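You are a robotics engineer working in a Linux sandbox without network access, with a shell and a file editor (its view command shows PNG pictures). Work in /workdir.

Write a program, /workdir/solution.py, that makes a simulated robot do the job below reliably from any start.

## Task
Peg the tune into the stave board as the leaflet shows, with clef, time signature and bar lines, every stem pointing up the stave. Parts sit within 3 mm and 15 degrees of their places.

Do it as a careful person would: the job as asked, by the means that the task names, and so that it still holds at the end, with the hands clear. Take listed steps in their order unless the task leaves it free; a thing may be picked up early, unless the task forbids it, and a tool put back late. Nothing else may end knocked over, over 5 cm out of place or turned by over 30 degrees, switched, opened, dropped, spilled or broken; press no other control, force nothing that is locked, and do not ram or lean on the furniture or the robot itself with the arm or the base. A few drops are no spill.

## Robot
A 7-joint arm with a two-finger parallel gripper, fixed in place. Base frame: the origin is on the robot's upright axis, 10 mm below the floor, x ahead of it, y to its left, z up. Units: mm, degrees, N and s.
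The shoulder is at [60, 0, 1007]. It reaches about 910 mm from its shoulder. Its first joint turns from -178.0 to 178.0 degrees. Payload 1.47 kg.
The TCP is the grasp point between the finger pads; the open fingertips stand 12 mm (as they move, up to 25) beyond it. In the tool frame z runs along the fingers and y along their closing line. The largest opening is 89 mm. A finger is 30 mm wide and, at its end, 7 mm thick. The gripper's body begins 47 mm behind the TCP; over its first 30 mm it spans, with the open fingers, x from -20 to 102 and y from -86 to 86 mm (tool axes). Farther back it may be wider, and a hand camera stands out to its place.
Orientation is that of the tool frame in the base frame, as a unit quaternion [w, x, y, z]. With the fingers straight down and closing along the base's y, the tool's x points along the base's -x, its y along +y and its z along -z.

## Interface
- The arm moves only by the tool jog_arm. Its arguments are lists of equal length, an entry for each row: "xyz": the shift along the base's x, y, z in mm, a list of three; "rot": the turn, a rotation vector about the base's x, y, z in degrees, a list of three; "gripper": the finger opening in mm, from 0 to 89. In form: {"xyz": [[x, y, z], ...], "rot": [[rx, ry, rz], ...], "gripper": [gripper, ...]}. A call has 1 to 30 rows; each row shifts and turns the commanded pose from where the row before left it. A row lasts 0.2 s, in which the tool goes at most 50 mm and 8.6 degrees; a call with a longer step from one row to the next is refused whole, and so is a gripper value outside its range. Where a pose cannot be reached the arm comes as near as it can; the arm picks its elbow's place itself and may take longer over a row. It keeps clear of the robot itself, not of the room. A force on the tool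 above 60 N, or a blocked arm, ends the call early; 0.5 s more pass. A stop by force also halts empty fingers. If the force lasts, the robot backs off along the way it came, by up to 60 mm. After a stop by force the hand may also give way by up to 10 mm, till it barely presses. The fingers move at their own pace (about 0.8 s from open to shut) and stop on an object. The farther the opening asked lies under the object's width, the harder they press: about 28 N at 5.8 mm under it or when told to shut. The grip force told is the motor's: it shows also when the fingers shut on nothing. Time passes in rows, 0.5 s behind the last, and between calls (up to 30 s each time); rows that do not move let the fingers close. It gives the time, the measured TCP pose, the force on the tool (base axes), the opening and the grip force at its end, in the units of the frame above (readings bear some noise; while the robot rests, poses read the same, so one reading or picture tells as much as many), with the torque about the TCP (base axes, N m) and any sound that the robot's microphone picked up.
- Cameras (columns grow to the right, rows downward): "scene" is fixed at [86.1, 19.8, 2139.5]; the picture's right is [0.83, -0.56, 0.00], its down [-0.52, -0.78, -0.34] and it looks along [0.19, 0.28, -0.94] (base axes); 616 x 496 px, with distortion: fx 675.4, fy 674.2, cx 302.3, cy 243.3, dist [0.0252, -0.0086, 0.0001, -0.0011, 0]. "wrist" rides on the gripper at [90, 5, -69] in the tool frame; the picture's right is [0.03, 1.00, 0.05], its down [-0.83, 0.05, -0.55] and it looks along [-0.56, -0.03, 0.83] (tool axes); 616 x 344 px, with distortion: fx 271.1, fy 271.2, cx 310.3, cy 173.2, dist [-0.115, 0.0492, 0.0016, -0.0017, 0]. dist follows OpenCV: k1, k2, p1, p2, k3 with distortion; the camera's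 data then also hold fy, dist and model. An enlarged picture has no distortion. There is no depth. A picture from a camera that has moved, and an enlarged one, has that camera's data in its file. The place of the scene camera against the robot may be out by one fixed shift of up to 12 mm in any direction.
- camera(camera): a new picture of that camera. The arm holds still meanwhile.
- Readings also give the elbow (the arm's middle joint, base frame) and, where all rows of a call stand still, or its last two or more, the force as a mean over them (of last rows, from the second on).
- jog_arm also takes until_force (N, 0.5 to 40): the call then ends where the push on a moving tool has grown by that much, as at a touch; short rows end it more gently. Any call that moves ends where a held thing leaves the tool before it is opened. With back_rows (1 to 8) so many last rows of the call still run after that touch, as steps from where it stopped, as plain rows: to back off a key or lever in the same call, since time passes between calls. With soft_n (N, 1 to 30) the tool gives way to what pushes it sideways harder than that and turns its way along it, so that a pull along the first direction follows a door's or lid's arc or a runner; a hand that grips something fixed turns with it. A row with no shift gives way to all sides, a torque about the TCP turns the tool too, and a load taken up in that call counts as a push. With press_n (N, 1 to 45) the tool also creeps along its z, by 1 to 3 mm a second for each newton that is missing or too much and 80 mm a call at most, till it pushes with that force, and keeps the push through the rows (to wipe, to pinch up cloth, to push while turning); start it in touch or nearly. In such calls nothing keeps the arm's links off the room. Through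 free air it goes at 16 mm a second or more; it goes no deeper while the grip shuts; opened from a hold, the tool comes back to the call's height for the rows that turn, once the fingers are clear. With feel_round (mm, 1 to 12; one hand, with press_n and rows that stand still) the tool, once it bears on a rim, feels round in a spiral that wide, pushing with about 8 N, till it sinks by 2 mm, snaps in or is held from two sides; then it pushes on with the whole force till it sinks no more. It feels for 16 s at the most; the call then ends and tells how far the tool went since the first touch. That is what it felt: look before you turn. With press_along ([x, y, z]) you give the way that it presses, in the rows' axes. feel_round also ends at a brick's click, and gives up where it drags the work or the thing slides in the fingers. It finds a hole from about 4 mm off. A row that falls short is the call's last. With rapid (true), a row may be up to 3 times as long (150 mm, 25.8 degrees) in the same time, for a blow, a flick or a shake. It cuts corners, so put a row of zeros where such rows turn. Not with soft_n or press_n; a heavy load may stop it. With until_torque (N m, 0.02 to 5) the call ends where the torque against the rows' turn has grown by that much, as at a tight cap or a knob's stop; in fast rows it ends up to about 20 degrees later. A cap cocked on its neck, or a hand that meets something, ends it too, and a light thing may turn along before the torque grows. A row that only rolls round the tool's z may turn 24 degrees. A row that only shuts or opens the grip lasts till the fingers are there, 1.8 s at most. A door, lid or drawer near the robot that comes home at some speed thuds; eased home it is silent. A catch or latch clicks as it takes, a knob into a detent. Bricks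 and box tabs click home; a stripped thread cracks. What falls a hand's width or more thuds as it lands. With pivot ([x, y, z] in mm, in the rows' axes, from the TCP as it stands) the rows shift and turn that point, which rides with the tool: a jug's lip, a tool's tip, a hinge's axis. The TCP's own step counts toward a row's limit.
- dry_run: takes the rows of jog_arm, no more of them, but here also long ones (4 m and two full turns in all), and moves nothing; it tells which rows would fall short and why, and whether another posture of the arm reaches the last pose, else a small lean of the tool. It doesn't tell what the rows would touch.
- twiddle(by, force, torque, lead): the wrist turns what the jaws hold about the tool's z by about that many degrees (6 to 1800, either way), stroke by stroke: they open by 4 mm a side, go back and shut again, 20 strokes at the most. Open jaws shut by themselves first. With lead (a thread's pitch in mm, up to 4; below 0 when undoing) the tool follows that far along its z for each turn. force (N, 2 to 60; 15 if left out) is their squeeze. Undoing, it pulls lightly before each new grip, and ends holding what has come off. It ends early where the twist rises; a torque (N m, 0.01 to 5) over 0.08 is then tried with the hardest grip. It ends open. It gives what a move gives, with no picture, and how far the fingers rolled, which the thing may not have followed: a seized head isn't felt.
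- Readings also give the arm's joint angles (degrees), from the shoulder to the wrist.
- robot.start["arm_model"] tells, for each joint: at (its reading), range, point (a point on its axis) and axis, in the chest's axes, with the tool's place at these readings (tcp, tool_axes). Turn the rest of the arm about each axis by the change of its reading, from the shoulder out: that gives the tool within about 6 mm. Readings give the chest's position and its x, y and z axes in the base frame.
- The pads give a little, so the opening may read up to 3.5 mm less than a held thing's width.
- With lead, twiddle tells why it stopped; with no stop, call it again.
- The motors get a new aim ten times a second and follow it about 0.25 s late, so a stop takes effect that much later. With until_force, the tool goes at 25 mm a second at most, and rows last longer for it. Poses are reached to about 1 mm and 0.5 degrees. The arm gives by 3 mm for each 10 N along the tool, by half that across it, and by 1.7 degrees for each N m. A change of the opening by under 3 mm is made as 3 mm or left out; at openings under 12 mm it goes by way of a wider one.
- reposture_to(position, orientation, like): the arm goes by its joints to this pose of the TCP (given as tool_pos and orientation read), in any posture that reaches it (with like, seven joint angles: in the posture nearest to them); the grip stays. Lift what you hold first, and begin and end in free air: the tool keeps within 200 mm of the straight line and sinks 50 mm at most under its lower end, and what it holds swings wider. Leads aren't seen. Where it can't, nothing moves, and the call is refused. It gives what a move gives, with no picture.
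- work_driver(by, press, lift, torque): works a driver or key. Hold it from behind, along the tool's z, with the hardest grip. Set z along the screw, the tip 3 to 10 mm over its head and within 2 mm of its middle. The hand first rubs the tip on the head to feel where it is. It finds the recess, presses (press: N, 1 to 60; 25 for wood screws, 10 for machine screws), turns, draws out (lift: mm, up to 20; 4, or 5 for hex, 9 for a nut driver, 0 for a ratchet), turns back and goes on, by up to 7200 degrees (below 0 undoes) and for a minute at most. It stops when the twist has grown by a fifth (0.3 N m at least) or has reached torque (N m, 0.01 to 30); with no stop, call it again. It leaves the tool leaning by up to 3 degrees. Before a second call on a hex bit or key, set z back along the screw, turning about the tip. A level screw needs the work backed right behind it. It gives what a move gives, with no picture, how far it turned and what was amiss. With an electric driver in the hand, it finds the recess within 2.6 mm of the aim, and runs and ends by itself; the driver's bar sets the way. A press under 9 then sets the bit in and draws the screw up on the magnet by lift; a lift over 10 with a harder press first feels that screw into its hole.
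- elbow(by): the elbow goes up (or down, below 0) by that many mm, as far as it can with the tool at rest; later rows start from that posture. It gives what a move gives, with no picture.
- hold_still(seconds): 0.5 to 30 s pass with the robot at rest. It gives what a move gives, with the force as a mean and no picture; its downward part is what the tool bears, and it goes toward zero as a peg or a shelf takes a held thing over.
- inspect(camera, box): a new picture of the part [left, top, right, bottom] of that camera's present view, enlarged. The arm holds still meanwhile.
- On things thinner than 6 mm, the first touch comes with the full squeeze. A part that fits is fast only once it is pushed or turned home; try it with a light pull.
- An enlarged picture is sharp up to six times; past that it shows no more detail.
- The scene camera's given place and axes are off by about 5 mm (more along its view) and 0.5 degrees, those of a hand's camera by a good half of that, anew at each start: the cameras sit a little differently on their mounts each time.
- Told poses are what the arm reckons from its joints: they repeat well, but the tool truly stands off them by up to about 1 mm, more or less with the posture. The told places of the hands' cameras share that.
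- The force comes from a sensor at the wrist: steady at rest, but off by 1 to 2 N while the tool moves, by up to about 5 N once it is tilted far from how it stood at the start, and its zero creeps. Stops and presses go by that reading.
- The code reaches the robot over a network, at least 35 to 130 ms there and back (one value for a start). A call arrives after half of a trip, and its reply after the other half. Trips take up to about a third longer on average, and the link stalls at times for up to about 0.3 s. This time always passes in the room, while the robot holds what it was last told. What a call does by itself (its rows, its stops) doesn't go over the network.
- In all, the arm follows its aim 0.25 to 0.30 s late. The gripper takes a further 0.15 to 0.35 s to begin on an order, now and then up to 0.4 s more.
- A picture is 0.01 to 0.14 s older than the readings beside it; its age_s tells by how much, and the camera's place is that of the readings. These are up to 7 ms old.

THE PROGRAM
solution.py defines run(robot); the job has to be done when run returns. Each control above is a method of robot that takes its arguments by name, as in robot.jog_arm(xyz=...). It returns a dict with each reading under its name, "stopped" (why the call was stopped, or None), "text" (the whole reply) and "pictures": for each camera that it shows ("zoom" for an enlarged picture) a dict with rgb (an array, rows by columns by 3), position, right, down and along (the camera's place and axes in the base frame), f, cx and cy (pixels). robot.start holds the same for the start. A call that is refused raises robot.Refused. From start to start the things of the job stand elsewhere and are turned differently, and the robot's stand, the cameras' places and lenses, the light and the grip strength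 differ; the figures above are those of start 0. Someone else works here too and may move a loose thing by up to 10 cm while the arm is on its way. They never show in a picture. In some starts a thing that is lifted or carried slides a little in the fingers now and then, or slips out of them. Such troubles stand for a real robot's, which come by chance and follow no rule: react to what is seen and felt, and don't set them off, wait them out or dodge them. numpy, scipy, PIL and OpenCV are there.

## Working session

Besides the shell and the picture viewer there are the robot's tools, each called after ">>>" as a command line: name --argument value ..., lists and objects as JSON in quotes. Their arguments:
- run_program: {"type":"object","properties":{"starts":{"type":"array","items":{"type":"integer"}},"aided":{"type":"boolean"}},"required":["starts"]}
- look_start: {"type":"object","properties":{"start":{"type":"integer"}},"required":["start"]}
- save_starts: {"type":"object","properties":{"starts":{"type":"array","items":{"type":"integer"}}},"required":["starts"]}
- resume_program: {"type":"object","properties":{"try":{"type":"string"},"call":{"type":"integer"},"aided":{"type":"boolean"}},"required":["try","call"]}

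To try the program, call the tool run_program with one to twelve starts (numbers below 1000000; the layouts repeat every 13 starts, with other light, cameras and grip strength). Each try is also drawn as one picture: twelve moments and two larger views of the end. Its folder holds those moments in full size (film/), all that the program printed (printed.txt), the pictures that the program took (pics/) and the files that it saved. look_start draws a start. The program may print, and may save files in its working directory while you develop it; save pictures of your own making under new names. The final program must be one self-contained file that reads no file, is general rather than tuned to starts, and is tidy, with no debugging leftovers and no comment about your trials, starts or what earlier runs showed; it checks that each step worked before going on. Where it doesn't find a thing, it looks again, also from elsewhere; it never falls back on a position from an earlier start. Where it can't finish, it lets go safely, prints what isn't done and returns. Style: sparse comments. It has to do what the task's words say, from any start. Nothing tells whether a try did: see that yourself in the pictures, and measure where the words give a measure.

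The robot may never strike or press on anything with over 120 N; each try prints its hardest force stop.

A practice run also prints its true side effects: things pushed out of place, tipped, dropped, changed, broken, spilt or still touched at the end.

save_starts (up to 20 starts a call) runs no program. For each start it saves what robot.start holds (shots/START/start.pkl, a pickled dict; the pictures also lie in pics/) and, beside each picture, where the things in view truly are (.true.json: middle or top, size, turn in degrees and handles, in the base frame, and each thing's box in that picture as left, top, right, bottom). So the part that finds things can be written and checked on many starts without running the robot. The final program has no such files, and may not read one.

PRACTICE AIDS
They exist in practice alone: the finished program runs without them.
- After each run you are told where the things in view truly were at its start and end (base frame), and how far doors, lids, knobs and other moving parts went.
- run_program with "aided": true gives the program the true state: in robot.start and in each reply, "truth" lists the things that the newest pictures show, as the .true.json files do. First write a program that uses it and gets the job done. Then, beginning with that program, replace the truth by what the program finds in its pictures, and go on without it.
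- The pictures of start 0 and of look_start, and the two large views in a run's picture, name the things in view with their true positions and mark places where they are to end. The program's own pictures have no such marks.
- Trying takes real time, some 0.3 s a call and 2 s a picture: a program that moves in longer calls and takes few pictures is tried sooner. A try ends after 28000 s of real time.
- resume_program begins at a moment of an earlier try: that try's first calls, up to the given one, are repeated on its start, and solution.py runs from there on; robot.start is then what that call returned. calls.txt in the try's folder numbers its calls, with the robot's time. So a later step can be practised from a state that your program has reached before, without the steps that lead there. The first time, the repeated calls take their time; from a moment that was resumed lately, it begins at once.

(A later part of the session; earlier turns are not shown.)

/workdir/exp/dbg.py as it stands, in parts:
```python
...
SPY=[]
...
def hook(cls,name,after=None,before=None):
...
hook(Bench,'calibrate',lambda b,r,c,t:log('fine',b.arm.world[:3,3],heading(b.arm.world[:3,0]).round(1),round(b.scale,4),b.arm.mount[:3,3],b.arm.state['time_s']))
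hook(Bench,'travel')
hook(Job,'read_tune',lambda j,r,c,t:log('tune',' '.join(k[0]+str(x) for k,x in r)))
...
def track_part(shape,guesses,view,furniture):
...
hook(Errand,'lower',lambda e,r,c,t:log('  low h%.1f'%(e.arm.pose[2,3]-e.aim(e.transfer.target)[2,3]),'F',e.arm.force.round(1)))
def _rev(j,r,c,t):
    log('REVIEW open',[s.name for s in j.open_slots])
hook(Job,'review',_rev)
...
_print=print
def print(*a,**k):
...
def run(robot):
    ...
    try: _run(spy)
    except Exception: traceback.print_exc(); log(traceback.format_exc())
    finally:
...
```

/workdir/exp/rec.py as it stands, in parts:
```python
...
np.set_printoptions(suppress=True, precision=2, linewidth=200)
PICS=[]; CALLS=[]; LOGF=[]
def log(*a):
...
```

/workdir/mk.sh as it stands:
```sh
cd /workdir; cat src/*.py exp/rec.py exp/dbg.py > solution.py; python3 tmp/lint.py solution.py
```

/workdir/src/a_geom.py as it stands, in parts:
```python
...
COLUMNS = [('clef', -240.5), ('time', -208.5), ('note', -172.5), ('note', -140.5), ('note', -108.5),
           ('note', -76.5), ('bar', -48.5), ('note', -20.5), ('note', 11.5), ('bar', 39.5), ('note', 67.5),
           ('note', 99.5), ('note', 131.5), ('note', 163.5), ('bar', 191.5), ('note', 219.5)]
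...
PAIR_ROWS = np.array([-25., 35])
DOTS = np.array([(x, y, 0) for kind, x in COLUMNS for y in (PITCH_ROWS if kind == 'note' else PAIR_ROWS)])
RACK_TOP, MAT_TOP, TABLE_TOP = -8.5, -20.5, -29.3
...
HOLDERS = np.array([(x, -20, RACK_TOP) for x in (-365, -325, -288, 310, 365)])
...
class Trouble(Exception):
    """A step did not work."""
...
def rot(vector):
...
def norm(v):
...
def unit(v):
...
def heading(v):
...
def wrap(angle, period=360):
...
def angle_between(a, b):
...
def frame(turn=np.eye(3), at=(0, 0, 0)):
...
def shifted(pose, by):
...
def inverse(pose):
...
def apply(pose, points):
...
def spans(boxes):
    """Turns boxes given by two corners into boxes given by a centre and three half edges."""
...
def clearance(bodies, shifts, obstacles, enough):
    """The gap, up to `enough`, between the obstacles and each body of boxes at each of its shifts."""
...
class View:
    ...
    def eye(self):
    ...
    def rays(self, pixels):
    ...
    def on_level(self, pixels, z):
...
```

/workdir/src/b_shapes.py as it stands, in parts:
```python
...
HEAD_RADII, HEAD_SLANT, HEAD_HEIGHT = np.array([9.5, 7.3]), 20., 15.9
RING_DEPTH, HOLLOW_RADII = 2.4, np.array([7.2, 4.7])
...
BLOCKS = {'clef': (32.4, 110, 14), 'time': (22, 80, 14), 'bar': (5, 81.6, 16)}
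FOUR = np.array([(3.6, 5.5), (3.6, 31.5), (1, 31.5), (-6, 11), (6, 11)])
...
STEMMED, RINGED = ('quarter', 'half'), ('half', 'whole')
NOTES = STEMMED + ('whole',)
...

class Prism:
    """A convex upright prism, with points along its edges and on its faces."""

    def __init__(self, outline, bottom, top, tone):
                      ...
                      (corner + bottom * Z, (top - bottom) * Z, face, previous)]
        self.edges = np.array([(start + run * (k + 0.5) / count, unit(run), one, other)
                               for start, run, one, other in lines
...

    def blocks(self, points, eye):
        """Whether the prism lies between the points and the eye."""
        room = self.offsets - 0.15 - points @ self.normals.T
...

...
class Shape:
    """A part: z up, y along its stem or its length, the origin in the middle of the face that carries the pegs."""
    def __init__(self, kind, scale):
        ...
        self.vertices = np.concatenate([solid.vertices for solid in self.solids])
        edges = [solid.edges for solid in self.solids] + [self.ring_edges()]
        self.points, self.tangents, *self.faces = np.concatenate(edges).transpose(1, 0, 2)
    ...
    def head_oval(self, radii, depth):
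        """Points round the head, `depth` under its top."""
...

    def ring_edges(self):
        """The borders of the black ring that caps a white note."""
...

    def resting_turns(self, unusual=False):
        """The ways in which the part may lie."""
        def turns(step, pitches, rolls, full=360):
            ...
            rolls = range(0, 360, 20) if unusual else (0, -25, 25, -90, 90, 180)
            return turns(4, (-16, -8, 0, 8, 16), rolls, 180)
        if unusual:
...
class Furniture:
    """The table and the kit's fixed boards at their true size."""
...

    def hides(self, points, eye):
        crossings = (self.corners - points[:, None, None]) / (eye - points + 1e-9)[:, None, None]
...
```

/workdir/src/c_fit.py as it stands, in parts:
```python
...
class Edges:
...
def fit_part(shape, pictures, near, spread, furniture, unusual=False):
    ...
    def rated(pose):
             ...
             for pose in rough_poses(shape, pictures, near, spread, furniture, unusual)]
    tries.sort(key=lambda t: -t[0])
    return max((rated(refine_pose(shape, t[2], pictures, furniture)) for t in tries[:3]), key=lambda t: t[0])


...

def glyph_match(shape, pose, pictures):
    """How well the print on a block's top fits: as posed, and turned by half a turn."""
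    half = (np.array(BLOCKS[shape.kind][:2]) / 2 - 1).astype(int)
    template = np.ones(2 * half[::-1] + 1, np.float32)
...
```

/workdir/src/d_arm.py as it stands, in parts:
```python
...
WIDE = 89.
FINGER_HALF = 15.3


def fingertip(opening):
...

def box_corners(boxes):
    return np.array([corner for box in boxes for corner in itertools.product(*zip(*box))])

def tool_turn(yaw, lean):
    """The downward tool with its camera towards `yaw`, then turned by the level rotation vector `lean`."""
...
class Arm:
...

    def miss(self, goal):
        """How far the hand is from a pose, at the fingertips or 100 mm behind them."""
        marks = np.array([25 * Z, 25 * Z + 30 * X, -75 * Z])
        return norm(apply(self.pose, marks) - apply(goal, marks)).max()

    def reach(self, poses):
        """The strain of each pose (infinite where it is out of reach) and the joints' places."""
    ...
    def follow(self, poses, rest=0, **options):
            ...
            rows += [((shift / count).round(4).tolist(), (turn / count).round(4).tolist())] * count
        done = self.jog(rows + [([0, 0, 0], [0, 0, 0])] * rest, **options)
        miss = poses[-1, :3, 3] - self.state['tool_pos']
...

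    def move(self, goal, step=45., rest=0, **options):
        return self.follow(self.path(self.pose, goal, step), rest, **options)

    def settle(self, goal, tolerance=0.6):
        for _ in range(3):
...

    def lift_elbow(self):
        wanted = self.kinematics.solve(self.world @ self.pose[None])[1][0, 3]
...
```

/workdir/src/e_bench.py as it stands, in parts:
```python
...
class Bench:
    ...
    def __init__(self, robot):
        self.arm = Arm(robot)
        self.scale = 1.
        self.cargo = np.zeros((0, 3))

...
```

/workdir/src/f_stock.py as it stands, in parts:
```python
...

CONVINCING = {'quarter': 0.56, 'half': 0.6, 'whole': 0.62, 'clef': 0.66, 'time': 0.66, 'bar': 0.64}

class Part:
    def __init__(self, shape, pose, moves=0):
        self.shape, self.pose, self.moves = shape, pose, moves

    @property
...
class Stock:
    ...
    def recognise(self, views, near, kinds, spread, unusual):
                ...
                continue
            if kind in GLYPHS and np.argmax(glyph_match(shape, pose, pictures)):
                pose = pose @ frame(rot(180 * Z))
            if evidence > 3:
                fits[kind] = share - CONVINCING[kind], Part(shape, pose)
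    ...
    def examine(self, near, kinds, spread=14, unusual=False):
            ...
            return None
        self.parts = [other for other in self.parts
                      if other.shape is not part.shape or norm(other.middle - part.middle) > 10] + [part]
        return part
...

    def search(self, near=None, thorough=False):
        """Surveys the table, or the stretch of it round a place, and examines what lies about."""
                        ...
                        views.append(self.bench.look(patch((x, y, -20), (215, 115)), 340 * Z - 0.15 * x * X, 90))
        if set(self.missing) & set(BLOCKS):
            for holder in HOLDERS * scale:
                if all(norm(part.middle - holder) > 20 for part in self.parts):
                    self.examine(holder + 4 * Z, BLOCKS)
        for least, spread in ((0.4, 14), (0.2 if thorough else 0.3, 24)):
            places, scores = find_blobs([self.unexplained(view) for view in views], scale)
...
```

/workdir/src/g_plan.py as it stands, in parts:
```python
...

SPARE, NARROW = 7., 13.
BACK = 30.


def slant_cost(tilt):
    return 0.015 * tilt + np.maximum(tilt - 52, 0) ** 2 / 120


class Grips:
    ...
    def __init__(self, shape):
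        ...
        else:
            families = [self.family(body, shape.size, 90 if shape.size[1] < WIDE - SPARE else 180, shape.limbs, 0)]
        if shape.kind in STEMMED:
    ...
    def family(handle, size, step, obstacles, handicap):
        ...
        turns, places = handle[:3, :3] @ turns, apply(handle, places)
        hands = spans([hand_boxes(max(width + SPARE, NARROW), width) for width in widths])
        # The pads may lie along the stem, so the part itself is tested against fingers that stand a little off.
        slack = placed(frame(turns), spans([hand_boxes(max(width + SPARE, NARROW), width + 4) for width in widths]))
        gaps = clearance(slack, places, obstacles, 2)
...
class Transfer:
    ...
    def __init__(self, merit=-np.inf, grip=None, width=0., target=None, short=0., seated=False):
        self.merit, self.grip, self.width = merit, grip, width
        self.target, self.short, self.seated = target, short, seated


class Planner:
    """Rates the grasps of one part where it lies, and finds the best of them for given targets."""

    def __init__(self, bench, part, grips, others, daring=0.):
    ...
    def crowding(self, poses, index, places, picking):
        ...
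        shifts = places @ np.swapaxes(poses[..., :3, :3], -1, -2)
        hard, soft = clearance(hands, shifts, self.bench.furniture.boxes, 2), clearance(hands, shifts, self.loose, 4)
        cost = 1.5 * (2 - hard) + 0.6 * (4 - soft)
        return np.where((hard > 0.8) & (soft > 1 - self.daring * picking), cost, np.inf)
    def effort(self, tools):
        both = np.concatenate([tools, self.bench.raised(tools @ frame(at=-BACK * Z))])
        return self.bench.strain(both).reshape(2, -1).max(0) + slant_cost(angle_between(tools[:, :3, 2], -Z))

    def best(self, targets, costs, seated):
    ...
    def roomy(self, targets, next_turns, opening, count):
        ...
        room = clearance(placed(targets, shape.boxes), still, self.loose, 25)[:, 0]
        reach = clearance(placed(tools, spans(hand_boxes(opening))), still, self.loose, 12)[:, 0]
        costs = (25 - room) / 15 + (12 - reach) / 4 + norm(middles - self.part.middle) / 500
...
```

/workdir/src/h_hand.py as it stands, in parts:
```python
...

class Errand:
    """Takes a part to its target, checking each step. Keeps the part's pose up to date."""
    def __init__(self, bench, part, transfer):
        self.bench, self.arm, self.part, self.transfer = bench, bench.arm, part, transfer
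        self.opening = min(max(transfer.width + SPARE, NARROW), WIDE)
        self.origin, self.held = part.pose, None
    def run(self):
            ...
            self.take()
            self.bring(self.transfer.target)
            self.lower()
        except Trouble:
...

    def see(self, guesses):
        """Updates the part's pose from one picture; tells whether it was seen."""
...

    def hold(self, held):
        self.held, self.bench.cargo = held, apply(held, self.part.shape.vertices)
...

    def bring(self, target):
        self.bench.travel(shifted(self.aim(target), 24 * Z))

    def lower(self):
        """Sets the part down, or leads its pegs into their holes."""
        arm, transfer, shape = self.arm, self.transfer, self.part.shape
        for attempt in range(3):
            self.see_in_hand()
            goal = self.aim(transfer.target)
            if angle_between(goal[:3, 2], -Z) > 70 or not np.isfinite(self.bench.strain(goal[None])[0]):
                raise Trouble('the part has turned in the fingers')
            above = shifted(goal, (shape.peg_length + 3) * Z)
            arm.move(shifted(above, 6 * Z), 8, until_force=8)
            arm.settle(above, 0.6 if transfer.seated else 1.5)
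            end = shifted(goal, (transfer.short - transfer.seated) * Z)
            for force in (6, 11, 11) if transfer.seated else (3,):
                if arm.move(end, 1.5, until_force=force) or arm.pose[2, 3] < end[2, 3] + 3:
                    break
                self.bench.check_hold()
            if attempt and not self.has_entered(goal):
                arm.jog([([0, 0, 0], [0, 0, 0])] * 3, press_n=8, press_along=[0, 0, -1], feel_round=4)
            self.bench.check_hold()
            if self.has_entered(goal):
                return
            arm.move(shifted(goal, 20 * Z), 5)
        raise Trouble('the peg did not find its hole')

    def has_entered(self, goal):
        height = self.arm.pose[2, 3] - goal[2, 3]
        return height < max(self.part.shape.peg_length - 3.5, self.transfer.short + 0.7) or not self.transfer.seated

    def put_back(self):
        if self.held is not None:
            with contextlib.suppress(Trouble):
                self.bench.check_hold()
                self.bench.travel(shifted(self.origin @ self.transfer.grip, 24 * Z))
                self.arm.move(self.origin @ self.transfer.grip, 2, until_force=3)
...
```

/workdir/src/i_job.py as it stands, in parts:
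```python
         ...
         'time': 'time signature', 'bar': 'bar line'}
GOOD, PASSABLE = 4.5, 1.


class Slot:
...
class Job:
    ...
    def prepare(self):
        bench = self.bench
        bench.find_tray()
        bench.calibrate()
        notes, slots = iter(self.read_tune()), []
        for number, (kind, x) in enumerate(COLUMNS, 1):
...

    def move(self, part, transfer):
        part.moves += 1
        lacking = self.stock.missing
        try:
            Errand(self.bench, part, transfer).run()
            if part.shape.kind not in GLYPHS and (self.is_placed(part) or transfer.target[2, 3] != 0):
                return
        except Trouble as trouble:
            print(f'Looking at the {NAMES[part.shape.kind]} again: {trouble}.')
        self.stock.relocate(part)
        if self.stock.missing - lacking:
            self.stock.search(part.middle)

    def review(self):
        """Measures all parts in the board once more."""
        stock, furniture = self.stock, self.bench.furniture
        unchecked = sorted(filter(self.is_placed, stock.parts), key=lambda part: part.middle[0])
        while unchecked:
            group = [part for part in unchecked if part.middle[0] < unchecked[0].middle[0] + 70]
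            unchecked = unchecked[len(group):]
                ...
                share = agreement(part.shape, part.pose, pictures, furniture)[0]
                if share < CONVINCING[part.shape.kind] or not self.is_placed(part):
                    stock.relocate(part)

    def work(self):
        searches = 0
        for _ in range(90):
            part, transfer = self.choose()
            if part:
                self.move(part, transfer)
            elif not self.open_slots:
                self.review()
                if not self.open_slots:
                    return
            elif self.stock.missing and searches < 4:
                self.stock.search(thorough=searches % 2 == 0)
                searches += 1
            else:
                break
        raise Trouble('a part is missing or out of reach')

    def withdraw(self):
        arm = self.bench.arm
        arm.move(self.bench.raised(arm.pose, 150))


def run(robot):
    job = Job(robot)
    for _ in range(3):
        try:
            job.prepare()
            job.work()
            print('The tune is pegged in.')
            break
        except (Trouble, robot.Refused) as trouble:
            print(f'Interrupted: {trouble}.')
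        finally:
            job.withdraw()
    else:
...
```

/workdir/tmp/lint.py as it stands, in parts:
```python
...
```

View /workdir/tmp/m1.png

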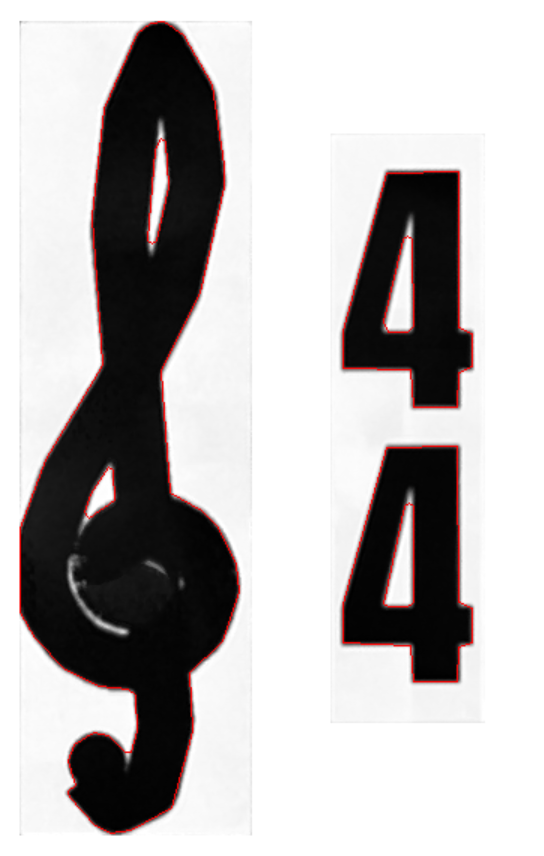

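```bash
cd /workdir && cat > tmp/ed.py <<'EOF'
def sub(path, old, new):
    path='/workdir/'+path; s=open(path).read(); assert s.count(old)==1,(path,old,s.count(old)); open(path,'w').write(s.replace(old,new))
def between(path, a, b, new):
    path='/workdir/'+path; s=open(path).read(); assert s.count(a)==1,(path,a,s.count(a)); i=s.index(a); j=s.index(b,i+1) if b else len(s); open(path,'w').write(s[:i]+new+s[j:])
EOF
python3 - <<'EOF'
exec(open('/workdir/tmp/ed.py').read())
between('src/b_shapes.py','FOUR = ','BEVEL =','''FOUR = np.array([(0.6, 2.7), (0.6, 7.9), (-8.7, 7.9), (-8.7, 13), (-2.8, 34.2), (6.8, 34.2), (6.8, 12.8), (8.6, 12.8),
                 (8.6, 7.9), (6.8, 7.9), (6.8, 2.7)])
TREBLE = np.array([(-3.4, -54), (-9, -48.8), (-8.8, -43.2), (-5.6, -40.6), (-1.4, -43), (0.2, -40.4), (0, -35),
                   (-5, -34.4), (-9.4, -32.2), (-13.4, -28), (-16, -23), (-16, -15), (-12, -4.2), (-4.4, 8.4),
                   (-5.8, 28.2), (-4.2, 42.6), (0.2, 52.6), (3.4, 54.4), (6.4, 52.4), (10.2, 45.8), (11.9, 33),
                   (8.6, 18), (3.4, 7.6), (4.6, -8.6), (10, -12), (13.4, -18.2), (13.8, -21.8), (11.6, -28.4),
                   (7.2, -32.6), (7.6, -40.4), (4.8, -50.6)])
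GLYPHS = {'time': [FOUR, FOUR - (0, 36.6)], 'clef': [TREBLE]}
''')
sub('src/b_shapes.py','''class Prism:''','''def edge_points(lines):
    """Points along lines given as (start, run, one face, other face), each with its line's direction and faces."""
    return np.array([(start + run * (k + 0.5) / count, unit(run), one, other) for start, run, one, other in lines
                     for count in [max(round(norm(run) / 2.2), 1)] for k in range(count)]).reshape(-1, 4, 3)


class Prism:''')
between('src/b_shapes.py','        self.edges = np.array([(start','\n    def blocks','        self.edges = edge_points(lines)\n')
between('src/b_shapes.py','    def ring_edges','    def resting_turns','''    def painted_edges(self):
        """The borders of a block's print, or of the black ring that caps a white note."""
        loops = [(np.insert(glyph * self.scale, 2, self.size[2], 1), True) for glyph in GLYPHS.get(self.kind, [])]
        if self.kind in RINGED:
            loops = [(self.head_oval(HOLLOW_RADII, 0), True), (self.head_oval(HEAD_RADII, RING_DEPTH), False)]
        return edge_points((corner, side, *[Z if on_top else unit(np.cross(side, Z))] * 2)
                           for loop, on_top in loops for corner, side in zip(loop, np.roll(loop, -1, 0) - loop))

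    def outline(self, eyes):
        """Which edge points stand out, and which lie on a mere crease, for eyes in the part's frame."""
        one, other = [(eyes @ face.T - (self.points * face).sum(1)) / norm(eyes)[..., None] for face in self.faces]
        return (one * other < 0) | (one > 0.2) & self.painted, (one > 0) & (other > 0) & self.sharp

''')
sub('src/b_shapes.py','[self.ring_edges()]','[self.painted_edges()]')
sub('src/b_shapes.py',"return turns(4, (-16, -8, 0, 8, 16), rolls, 180)","return turns(4, (-16, -8, 0, 8, 16), rolls, 360 if self.kind in GLYPHS else 180)")
between('src/c_fit.py','\n\ndef glyph_match',None,'')
sub('src/c_fit.py','''    tries.sort(key=lambda t: -t[0])
    return max((rated(refine_pose(shape, t[2], pictures, furniture)) for t in tries[:3]), key=lambda t: t[0])
''','''    poses = [pose for _, _, pose in sorted(tries, key=lambda fit: -fit[0])[:3]]
    poses += [poses[0] @ frame(rot(180 * Z))] * (shape.kind in GLYPHS)
    return max((rated(refine_pose(shape, pose, pictures, furniture)) for pose in poses), key=lambda fit: fit[0])
''')
sub('src/f_stock.py','''            if kind in GLYPHS and np.argmax(glyph_match(shape, pose, pictures)):
                pose = pose @ frame(rot(180 * Z))
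''','')
EOF
cat > tmp/t_blk.py <<'EOF'
exec(open('/workdir/tmp/dev.py').read())
# fit glyph blocks on every 3-view set near a true block, and a few sets without
import itertools
for run in sys.argv[1:]:
    ps=pickle.load(open(f'runs/{run}/pics.pkl','rb'))
    if run.startswith('009'): sets=[list(g) for k,g in itertools.groupby([p for p in ps if p['tag'][0]=='spot'],lambda p:p['tag'][1])]
    else:
        ex=[p for p in ps if p['tag']=='examine' and p['n']<1000]; sets=[ex[i:i+3] for i in range(0,len(ex)-2,3)]
    out=[]; nf=0; seen=set()
    for g in sets:
        if len(g)<3: continue
        W=g[0]['world']; s=g[0]['scale']
        for p in g: p['rgb']=cv2.imdecode(p['png'],1)
        vs=[mkview(p) for p in g]
        for p in g: del p['rgb']
        A=sum(np.eye(3)-np.outer(d,d) for d in [unit(v.rays(v.size/2)) for v in vs]); b=sum((np.eye(3)-np.outer(d,d))@v.eye for v in vs for d in [unit(v.rays(v.size/2))]); near=np.linalg.solve(A,b)
        near[2]=7 if abs(near[0])<250 and abs(near[1])<70 else -8
        for kind in ('clef','time'):
            t=next((t for p in g for t in p['truth'] if KIND.get(t['name'])==kind),None)
            d=norm((apply(inverse(W),np.array(t['centre']))-near)[:2]) if t else 999
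            key=(kind,tuple((near[:2]/8).round()),t and t['tilt']//10)
            if key in seen or (d>30 and (nf>=5 or abs(near[0])<180)): continue
            seen.add(key); nf+=d>30
            sh=Shape(kind,s); t0=time.time(); ev,share,pose=fit_part(sh,[Edges(v) for v in vs],near,34,Furniture(s))
            e=compare(sh,pose,W,t) if t else ([99],0,0)
            flip=abs(wrap(heading((W@pose)[:3,0])-t['yaw']))>90 and t['tilt']<30 if t else 0
            out.append('%s%s%s %.2f%s'%('' if norm(e[0])<3 and abs(e[1])<5 else 'X' if d>30 else 'MISS',kind[0],'B' if near[2]>0 else '',share,' flip'*int(flip and norm(e[0])<3))+(' t%d'%t['tilt'] if d<30 and t['tilt']>5 else ''))
    print(run,' | '.join(out),'%.1fs'%(time.time()-t0),flush=True)
EOF
(python3 tmp/t_blk.py 012_start0 009_start2 009_start6 009_start7 009_start8 009_start17 > tmp/o1.txt 2>&1 &) ; python3 tmp/t_blk.py 012_start1 012_start3 009_start9 009_start10 009_start12; sleep 10; cat tmp/o1.txt
```

```text
012_start1 Xc 0.32 | Xt 0.32 | Xc 0.25 | Xt 0.42 | Xc 0.35 | c 0.86 | t 0.91 | cB 0.72 | t 0.92 | cB 0.76 | t 0.93 | cB 0.74 | t 0.92 | t 0.80 t90 | t 0.82 t90 | t 0.90 | MISStB 0.58 | MISStB 0.56 | MISStB 0.54 2.1s
012_start3 Xc 0.34 | Xt 0.32 | Xc 0.30 | Xt 0.43 | Xc 0.33 | c 0.89 t16 | t 0.74 t90 2.9s
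009_start9 Xc 0.16 | Xt 0.16 | Xc 0.24 | t 0.86 | Xc 0.22 | Xt 0.20 | c 0.81 2.2s
009_start10 Xc 0.11 | Xt 0.17 | Xc 0.17 | t 0.84 | Xc 0.34 | Xt 0.38 | c 0.83 2.0s
009_start12 Xc 0.23 | Xt 0.25 | Xc 0.22 | Xt 0.50 | Xc 0.34 | t 0.88 | c 0.80 2.0s
012_start0 Xc 0.35 | Xt 0.32 | Xc 0.37 | Xt 0.34 | Xc 0.29 | c 0.85 | t 0.82 | cB 0.78 | cB 0.74 | t 0.86 | t 0.87 2.0s
009_start2 Xc 0.26 | Xt 0.10 | Xc 0.24 | Xt 0.15 | Xc 0.27 | MISSt 0.58 | c 0.82 2.3s
009_start6 Xc 0.23 | Xt 0.15 | Xc 0.21 | t 0.90 | Xc 0.15 | Xt 0.11 | c 0.79 2.2s
009_start7 Xc 0.30 | t 0.75 t86 | Xc 0.20 | Xt 0.22 | Xc 0.27 | Xt 0.20 | c 0.83 2.2s
009_start8 Xc 0.23 | t 0.90 | Xc 0.21 | t 0.89 | Xc 0.23 | Xt 0.07 | c 0.84 2.1s
009_start17 Xc 0.25 | Xt 0.25 | Xc 0.17 | Xt 0.21 | Xc 0.31 | t 0.87 | c 0.86 2.2s
```

```bash
cd /workdir && grep -n "painted_edges\|def edge_points\|glyph_match" src/*.py; cat > tmp/t_x.py <<'EOF'
exec(open('/workdir/tmp/dev.py').read())
import itertools
ps=load('runs/009_start2/pics.pkl'); ims=[]
for k,g in itertools.groupby([p for p in ps if p['tag'][0]=='spot'],lambda p:p['tag'][1]):
    g=list(g); W=g[0]['world']; s=g[0]['scale']; near=g[0]['tag'][2]
    t=next((t for p in g for t in p['truth'] if KIND.get(t['name'])=='time'),None)
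    if not t: continue
    c=apply(inverse(W),np.array(t['centre']))
    if norm((c-near)[:2])>45: continue
    vs=[mkview(p) for p in g]; sh=Shape('time',s)
    for n in (near,c):
        ev,share,pose=fit_part(sh,[Edges(v) for v in vs],n,34,Furniture(s)); print(k,n,c,t['tilt'],share,compare(sh,pose,W,t))
    ims+=[draw(v,[(sh,pose)]) for v in vs]
mont(ims[:3],'tmp/m1.png',3,scale=.8)
EOF
python3 tmp/t_x.py
```

```text
src/b_shapes.py:24:def edge_points(lines):
src/b_shapes.py:90:        edges = [solid.edges for solid in self.solids] + [self.painted_edges()]
src/b_shapes.py:101:    def painted_edges(self):
6 [-348.    40.   -12.5] [-329.78   67.46   -7.59] 0 0.8742568294535519 (array([ 0.95,  0.22, -1.1 ]), np.float64(0.30813197412843313), np.float64(0.16630160790123227))
6 [-329.78   67.46   -7.59] [-329.78   67.46   -7.59] 0 0.8742618887028427 (array([ 0.95,  0.22, -1.1 ]), np.float64(0.3079129602949362), np.float64(0.1661883533501225))
12 [-338.    74.   -12.5] [-329.78   67.46   -7.59] 0 0.8596051875584062 (array([ 0.53,  0.36, -1.31]), np.float64(0.2257136704696786), np.float64(0.17318611270671624))
12 [-329.78   67.46   -7.59] [-329.78   67.46   -7.59] 0 0.8629362150674708 (array([ 0.48,  0.53, -1.29]), np.float64(1.2947902093463393), np.float64(0.14400568489284638))
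21 [-318.   102.   -12.5] [-329.78   67.46   -7.59] 0 0.8815165430908988 (array([ 0.61,  0.24, -0.6 ]), np.float64(0.12410771542060997), np.float64(0.16986531974748686))
21 [-329.78   67.46   -7.59] [-329.78   67.46   -7.59] 0 0.881485676542472 (array([ 0.61,  0.24, -0.6 ]), np.float64(0.12431877444329165), np.float64(0.16987060927517916))
```

View /workdir/tmp/m1.png

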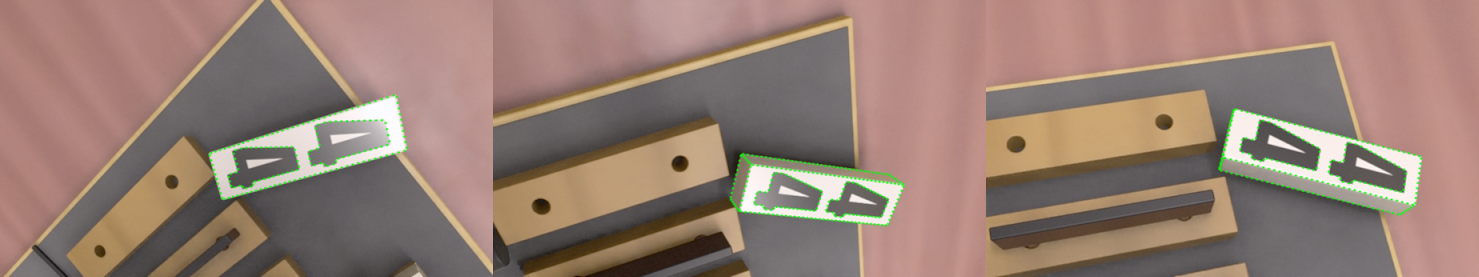

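```bash
cd /workdir && python3 - <<'EOF'
exec(open('/workdir/tmp/ed.py').read())
# tapered fingers
sub('src/d_arm.py','''def box_corners(boxes):''','''def hand_body(opening, shut=None):
    """The hand's boxes by centres and half edges; two slanting ones at the end stand for the fingers' taper."""
    taper = np.array([(0, opening / 2 + 13, fingertip(opening) - 23), FINGER_HALF * X, 3.5 * Y, (0, -9.5, 23)])
    return np.concatenate([spans(hand_boxes(opening, shut)), [taper, taper * (1, -1, 1)]])


def box_corners(boxes):''')
sub('src/g_plan.py',"hands = spans([hand_boxes(max(width + SPARE, NARROW), width) for width in widths])","hands = np.array([hand_body(opening_for(width), width) for width in widths])")
sub('src/g_plan.py',"spans([hand_boxes(max(width + SPARE, NARROW), width + 4) for width in widths])","np.array([hand_body(opening_for(width), width + 4) for width in widths])")
sub('src/g_plan.py','''SPARE, NARROW = 7., 13.
BACK = 30.
''','''BACK = 30.


def opening_for(width):
    return np.clip(width + 7, 12.5, WIDE)
''')
sub('src/g_plan.py',"WIDE - SPARE","WIDE - 4")
sub('src/g_plan.py',"spans(hand_boxes(opening))","hand_body(opening)")
sub('src/g_plan.py','''        hard, soft = clearance(hands, shifts, self.bench.furniture.boxes, 2), clearance(hands, shifts, self.loose, 4)
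''','''        fixed = self.bench.furniture.boxes
        hard = clearance(hands[:, :-2], shifts, fixed, 2)
        soft = np.minimum(clearance(hands, shifts, self.loose, 4), 2 * clearance(hands[:, -2:], shifts, fixed, 2))
''')
sub('src/g_plan.py','''        return self.bench.strain(both).reshape(2, -1).max(0) + slant_cost(angle_between(tools[:, :3, 2], -Z))
''','''        cost = self.bench.strain(both).reshape(2, -1).max(0) + slant_cost(angle_between(tools[:, :3, 2], -Z))
        return cost + 1.5 * sum(hand_distance(tools, snag) < 18 for snag in self.part.snags)
''')
between('src/d_arm.py','    def miss(self','    def reach(','''    def miss(self, goal):
        return hand_distance(self.pose, goal)

''')
sub('src/d_arm.py','''def tool_turn(''','''def hand_distance(one, other):
    marks = np.array([25 * Z, 25 * Z + 30 * X, -75 * Z])
    return norm(apply(one, marks) - apply(other, marks)).max(-1)


def tool_turn(''')
between('src/d_arm.py','    def settle','    def lift_elbow','''    def settle(self, goal, tolerance=0.7):
        for _ in range(3):
            close = norm(apply(self.pose, 25 * Z) - apply(goal, 25 * Z)) < tolerance
            if close or not self.move(goal, 3, rest=1, until_force=4):
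                break

    def grip(self, opening):
        self.opening = float(np.clip(opening, 0, WIDE))
        self.jog([STILL] * 3)

    def press(self, force, **options):
        """Presses straight down; tells how far the tool sank."""
        before = self.pose[2, 3]
        self.jog([STILL] * 6, press_n=force, press_along=[0, 0, -1], **options)
        self.lag = np.zeros(3)
        return before - self.pose[2, 3]

''')
sub('src/d_arm.py',"rows + [([0, 0, 0], [0, 0, 0])] * rest","rows + [STILL] * rest")
sub('src/d_arm.py',"FINGER_HALF = 15.3\n","FINGER_HALF = 15.3\nSTILL = [0, 0, 0], [0, 0, 0]\n")

sub('src/b_shapes.py','''    def hides(self''','''    def floor(self, point):
        below = ((self.corners[:, 0] < point) & (point < self.corners[:, 1]))[:, :2].all(1)
        return self.corners[below, 1, 2].max()

    def hides(self''')

# board tracking
sub('src/e_bench.py','''        self.scale = 1.
''','''        self.home, self.scale = self.arm.pose, 1.
''')
open('src/e_bench.py','a').write('''
    def find_board(self):
        """Sets the working frame. The arm first clears the scene camera's view, in another way at each attempt."""
        arm = self.arm
        for swing in (0, 25, -25):
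            arm.world = np.eye(4)
            aside = frame(rot(swing * Z)) @ self.home
            if arm.miss(aside) > 10:
                arm.move(shifted(arm.pose, max(aside[2, 3] - arm.pose[2, 3], 0) * Z))
                arm.move(aside, rest=1)
            with contextlib.suppress(Trouble):
                self.find_tray()
                return self.calibrate()
        raise Trouble('the stave board was not found')

    def follow_board(self):
        """Moves the working frame along with the tray, which slides easily; returns the old frame in the new."""
        before, known, seen = self.arm.world, [], []
        for x in (130, 0, -130):
            view = self.look(patch((x, -20, 0), 75), 290 * Z - 0.1 * x * X, 90)
            dots, pixels = find_dots(view, self.scale, 20)
            known.append(DOTS[dots] * self.scale)
            seen.append(view.on_level(pixels, 0))
        error = np.inf
        if min(map(len, known)) >= 10:
            known, seen = np.concatenate(known), np.concatenate(seen)
            turn = rot(np.angle(np.vdot(*[(dots - dots.mean(0)) @ (1, 1j, 0) for dots in (known, seen)]), True) * Z)
            slide = frame(turn, seen.mean(0) - turn @ known.mean(0))
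            self.arm.world, error = before @ slide, np.median(norm(apply(slide, known) - seen))
        if error > 0.7:
            self.find_board()
        return inverse(self.arm.world) @ before
''')

# stock
sub('src/f_stock.py','''    def __init__(self, shape, pose, moves=0):
        self.shape, self.pose, self.moves = shape, pose, moves
''','''    """A part where it was last seen, with the count of its moves and the tool's poses in those that failed."""

    def __init__(self, shape, pose):
        self.shape, self.pose, self.moves, self.snags = shape, pose, 0, []
''')
sub('src/f_stock.py',"'clef': 0.66, 'time': 0.66","'clef': 0.6, 'time': 0.64")
between('src/f_stock.py','''        self.parts = [other for other in self.parts
''','    def search','''        twins = [other for other in self.parts if norm(other.middle - part.middle) < 10]
        if twins:
            self.parts = [other for other in self.parts if other not in twins]
            return self.examine(part.middle, {*kinds, *(twin.shape.kind for twin in twins)}, 14, True)
        self.parts.append(part)
        return part

    def relocate(self, part):
        """Measures a part anew, and forgets it if it is no longer near its place."""
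        self.parts.remove(part)
        near = np.minimum(part.middle, (np.inf, np.inf, self.bench.furniture.floor(part.middle) + 14))
        found = self.examine(near, NOTES if part.shape.kind in NOTES else [part.shape.kind], 24, True)
        if found and found.shape is part.shape:
            found.moves, found.snags = part.moves, part.snags

    def follow_board(self):
        change = self.bench.follow_board()
        for part in self.parts:
            if self.bench.furniture.floor(part.middle) < TABLE_TOP * self.bench.scale + 1:
                part.pose = change @ part.pose

''')
sub('src/f_stock.py','''            for holder in HOLDERS * scale:
                if all(norm(part.middle - holder) > 20 for part in self.parts):
                    self.examine(holder + 4 * Z, BLOCKS)
''','''            in_board = [(x, PAIR_ROWS.mean(), 0) for kind, x in COLUMNS if thorough and kind in self.missing]
            for seat in np.array([*HOLDERS, *in_board]) * scale:
                if all(norm(part.middle - seat) > 20 for part in self.parts):
                    self.examine(seat + 4 * Z, BLOCKS)
''')
sub('src/f_stock.py',"        if set(self.missing) & set(BLOCKS):\n","        if near is None and set(self.missing) & set(BLOCKS):\n")

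# errand
sub('src/h_hand.py',"min(max(transfer.width + SPARE, NARROW), WIDE)","opening_for(transfer.width)")
sub('src/h_hand.py','''            self.bring(self.transfer.target)
''','''            self.bench.travel(shifted(self.aim(self.transfer.target), HOVER * Z))
''')
sub('src/h_hand.py','''class Errand:''','''HOVER = 24.


class Errand:''')
between('src/h_hand.py','    def see(self','    def hold(','''    def see(self, guesses, view=None):
        """Updates the part's pose from one picture; tells whether it was seen."""
        shape = self.part.shape
        view = view or self.arm.picture(around=self.surroundings(guesses[0]))
        share, pose = track_part(shape, guesses, view, self.bench.furniture)
        self.part.pose = pose if share > 0.66 else guesses[0]
        return share > 0.66

    def surroundings(self, pose):
        corners = self.part.shape.vertices
        return apply(pose, corners + 9 * unit(corners - corners.mean(0)))

    def take_aim(self):
        """The tool's goal, from a picture that shows whether the part has slid in the fingers or the tray has."""
        arm, target, scale = self.arm, self.transfer.target, self.bench.scale
        self.bench.check_hold()
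        holes = patch(target[:3, 3], 42 * self.transfer.into_board)
        view = arm.picture(around=np.concatenate([self.surroundings(arm.pose @ self.held), holes]))
        pads = arm.pose @ frame(at=apply(self.held, self.part.shape.middle).clip(-20, 20))
        slides = np.array([frame(rot(turn * Y), (x, 0, z)) for turn in (0, -15, 15, -35, 35)
                           for x in (0, -5, 5) for z in (0, -5, 5)])
        self.see(pads @ slides @ inverse(pads) @ arm.pose @ self.held, view)
        self.hold(inverse(arm.pose) @ self.part.pose)
        dots, pixels = find_dots(view, scale, 5)
        if len(dots) >= 7 and self.transfer.into_board:
            drift = np.median(view.on_level(pixels, 0) - DOTS[dots] * scale, 0)
            target = shifted(target, drift * min(norm(drift), 1))
        goal = self.aim(target)
        if hand_distance(goal, target @ self.transfer.grip) > 40 or np.isinf(self.bench.strain(goal[None])[0]):
            raise Trouble('the part has turned in the fingers')
        return goal

''')
between('src/h_hand.py','    def bring','    def put_back','''    def lower(self):
        """Sets the part down, or leads its pegs into their holes."""
        arm, transfer = self.arm, self.transfer
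        for _ in range(2):
            goal = self.take_aim()
            above = shifted(goal, (self.part.shape.peg_length + 3) * Z)
            arm.settle(above, 0.7 if transfer.seated else 2)
            idle = arm.force[2]
            arm.move(shifted(goal, transfer.short * Z), 1.5, until_force=5 if transfer.seated else 3)
            entered = not transfer.seated or self.insert(goal)
            self.bench.check_hold()
            if entered:
                if arm.force[2] - idle > 1.5:
                    arm.move(shifted(arm.pose, 0.3 * (arm.force[2] - idle) * Z))
                return
            arm.move(shifted(goal, HOVER * Z), 5)
        raise Trouble('the peg did not find its hole')

    def insert(self, goal):
        """Helps a peg that has stopped on its hole's rim. Feeling round comes last, as it can drag the tray along."""
        arm, rim = self.arm, goal[2, 3] + self.part.shape.peg_length
        touch = arm.pose[2, 3]
        deep = max(touch - 3.5, rim - 3.5, goal[2, 3] + self.transfer.short + 0.8)
        for force, options in ((4, {}), (9, {}), (8, {'feel_round': 2.5})):
            while arm.pose[2, 3] > deep and (force == 4 or touch < rim + 2.5):
                self.bench.check_hold()
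                if arm.press(force, **options) < 0.7 or options:
                    break
        return arm.pose[2, 3] <= deep

''')
sub('src/h_hand.py',"self.transfer.grip, 24 * Z)","self.transfer.grip, HOVER * Z)")
sub('src/g_plan.py','''        self.target, self.short, self.seated = target, short, seated
''','''        self.target, self.short, self.seated = target, short, seated

    @property
    def into_board(self):
        return self.seated and self.target[2, 3] == 0
''')

# job
sub('src/i_job.py','''        bench.find_tray()
        bench.calibrate()
''','''        bench.find_board()
''')
between('src/i_job.py','    def move(self','    def review','''    def move(self, part, transfer):
        stock, start = self.stock, part.pose
        part.moves += 1
        try:
            Errand(self.bench, part, transfer).run()
            doubt = transfer.seated and norm((part.pose - transfer.target)[:2, 3]) > 1.2
        except Trouble as trouble:
            print(f'Another go at a {NAMES[part.shape.kind]}: {trouble}.')
            part.snags += [start @ transfer.grip, transfer.target @ transfer.grip]
            doubt = True
        if doubt:
            stock.follow_board()
        if doubt or part.shape.kind in GLYPHS or transfer.into_board and not self.is_placed(part):
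            lacking = stock.missing
            stock.relocate(part)
            if stock.missing - lacking:
                stock.search(part.middle)

''')
sub('src/i_job.py','''        unchecked = sorted(''','''        stock.follow_board()
        unchecked = sorted(''')
sub('src/i_job.py','''                if share < CONVINCING[part.shape.kind] or not self.is_placed(part):
''','''                if part in stock.parts and (share < CONVINCING[part.shape.kind] or not self.is_placed(part)):
''')
between('src/i_job.py','    def work(self',None,'''    def work(self):
        searches = 0
        while self.bench.arm.state['time_s'] < PATIENCE:
            part, transfer = self.choose()
            if part:
                self.move(part, transfer)
            elif not self.open_slots:
                self.review()
                if not self.open_slots:
                    return
            elif self.stock.missing and searches < 3:
                self.stock.follow_board()
                self.stock.search(thorough=searches % 2 == 0)
                searches += bool(self.stock.missing)
            else:
                raise Trouble('a part is missing or cannot be grasped')
        raise Trouble('too many attempts have failed')

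    def withdraw(self):
        arm = self.bench.arm
        arm.grip(arm.gap + 7)
        arm.move(self.bench.raised(arm.pose, 150))


def run(robot):
    job = Job(robot)
    try:
        job.prepare()
        job.work()
        print('The tune is pegged in.')
    except (Trouble, robot.Refused) as trouble:
        print(f'Stopped: {trouble}. Not pegged in:', ', '.join(slot.name for slot in job.open_slots) or 'the tune')
    job.withdraw()
''')
sub('src/i_job.py',"GOOD, PASSABLE = 4.5, 1.\n","GOOD, PASSABLE = 4.5, 1.\nPATIENCE = 5000\n")

# development cap and logging
sub('exp/rec.py','''            s.n+=1
''','''            s.n+=1
            if s.last['time_s']>CAP or time.time()-T0>CAP*1.3: raise RuntimeError('dev cap')
''')
sub('exp/rec.py','PICS=[];','CAP=1750; T0=time.time(); PICS=[];')
sub('exp/dbg.py',"hook(Bench,'travel')","hook(Bench,'travel'); hook(Bench,'follow_board',lambda b,r,c,t:log(' board #%d'%SPY[0].n,inverse(r)[:2,3],'%.2f'%-heading(r[:3,0])))\nhook(Arm,'press',lambda a,r,c,t,f,**k:log('  press',f,k or '','%.1f'%r))")
sub('exp/dbg.py',"    except Exception: traceback.print_exc(); log","    except Exception as e: _print(repr(e)); log")
sub('exp/dbg.py',"def _rev(j,r,c,t):\n    log('REVIEW open',[s.name for s in j.open_slots])","""SH=[]; _agr=agreement
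def agreement(shape,pose,*a):
    r=_agr(shape,pose,*a)
    if SPY[0].tag=='review': SH.append('%s%.2f%s'%(shape.kind[0],r[0],'' if abs(wrap(heading(pose[:3,0]),180))<3 else '/y%.0f'%wrap(heading(pose[:3,0]),180)))
    return r
def _rev(j,r,c,t):
    log('REVIEW open',[s.name for s in j.open_slots],' '.join(SH)); SH.clear()""")
EOF
sh mk.sh; cat > tmp/t_state.py <<'EOF'
exec(open('/workdir/tmp/dev.py').read())
exec(open('/workdir/exp/rec.py').read())
class Fake:
    def __init__(s): s.start=pickle.load(open('shots/0/start.pkl','rb'))
def mkjob(run,n,st=None):
    E=pickle.load(open(f'runs/{run}/extra.pkl','rb')); S=[s for s in E['states'] if s[0]<=n][-1]
    f=Fake(); st=int(run.split('start')[1])
    for c in (st,st%13,st%13+13):
        if os.path.exists(f'shots/{c}/start.pkl'): f.start=pickle.load(open(f'shots/{c}/start.pkl','rb')); break
    j=Job(f); b=j.bench; _,b.arm.world,b.arm.mount,b.scale,parts,slots=S
    j.slots=[Slot(i,k,p) for i,(k,p) in enumerate(slots)]; j.stock=Stock(b,[k for k,p in slots])
    for k,pose,mv in parts: p=Part(j.stock.shapes[k],pose); p.moves=mv; j.stock.parts.append(p)
    j.grips={k:Grips(s) for k,s in j.stock.shapes.items()}
    return j
if __name__=='__main__' and len(sys.argv)>2:
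    j=mkjob(sys.argv[1],int(sys.argv[2])); out=[]
    for i in range(int(sys.argv[3]) if len(sys.argv)>3 else 45):
        p,t=j.choose()
        if not p: break
        out.append('%s%d %s %.1f'%(p.shape.kind[0],p.moves,'B' if t.into_board else 'S' if t.seated else 'L',t.merit)); p.pose=t.target; p.moves+=1
    print(sys.argv[1],len(j.open_slots),len(out),' | '.join(out))
EOF
(python3 tmp/t_state.py 012_start0 203 > tmp/o1.txt 2>&1 &); python3 tmp/t_state.py 012_start3 186; sleep 25; cat tmp/o1.txt
```

```text
lint ok
012_start3 0 27 w0 B 10.3 | b0 B 10.3 | q0 L 9.7 | q1 B 5.5 | q0 L 9.7 | q1 B 5.6 | q0 L 9.5 | q1 B 5.7 | q0 L 9.2 | q1 B 5.6 | b0 B 10.4 | h0 L 2.2 | h1 B 5.0 | b0 B 10.4 | q0 L 9.4 | q1 B 5.6 | q0 L 5.3 | q1 B 5.6 | q0 B 9.7 | q0 L 9.8 | q1 B 5.7 | c0 B 9.8 | t0 L 9.5 | t1 B 5.7 | h0 L 6.4 | h1 S 3.5 | h2 B 8.9
```

```bash
cd /workdir && ls && wc -l src/*.py exp/rec.py exp/dbg.py && cat tmp/o1.txt | tail -40; cat mk.sh
```

```text
exp
mk.sh
pics
runs
shots
solution.py
src
start0
tmp
  206 src/a_geom.py
  164 src/b_shapes.py
  204 src/c_fit.py
   55 src/c_leaflet.py
  133 src/c_tray.py
  217 src/d_arm.py
  174 src/e_bench.py
  130 src/f_stock.py
  208 src/g_plan.py
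  137 src/h_hand.py
  166 src/i_job.py
   40 exp/rec.py
   77 exp/dbg.py
 1911 total
012_start0 1 27 w0 B 10.3 | b0 B 10.2 | q0 B 9.5 | q0 B 9.8 | q0 L 8.5 | q1 B 4.0 | q0 L 4.1 | q1 B 4.0 | b0 B 9.7 | h0 L 4.9 | h1 L 9.5 | h2 B 4.2 | h0 L 9.3 | h1 B 2.9 | q0 B 10.0 | q0 L 9.3 | q1 S 6.0 | q2 B 10.0 | q0 L 9.3 | q1 S 6.0 | q2 B 10.0 | q0 L 3.7 | q1 S 3.9 | q2 B 10.0 | c0 B 9.8 | t0 S 8.6 | t1 B 7.5
cd /workdir; cat src/*.py exp/rec.py exp/dbg.py > solution.py; python3 tmp/lint.py solution.py
```

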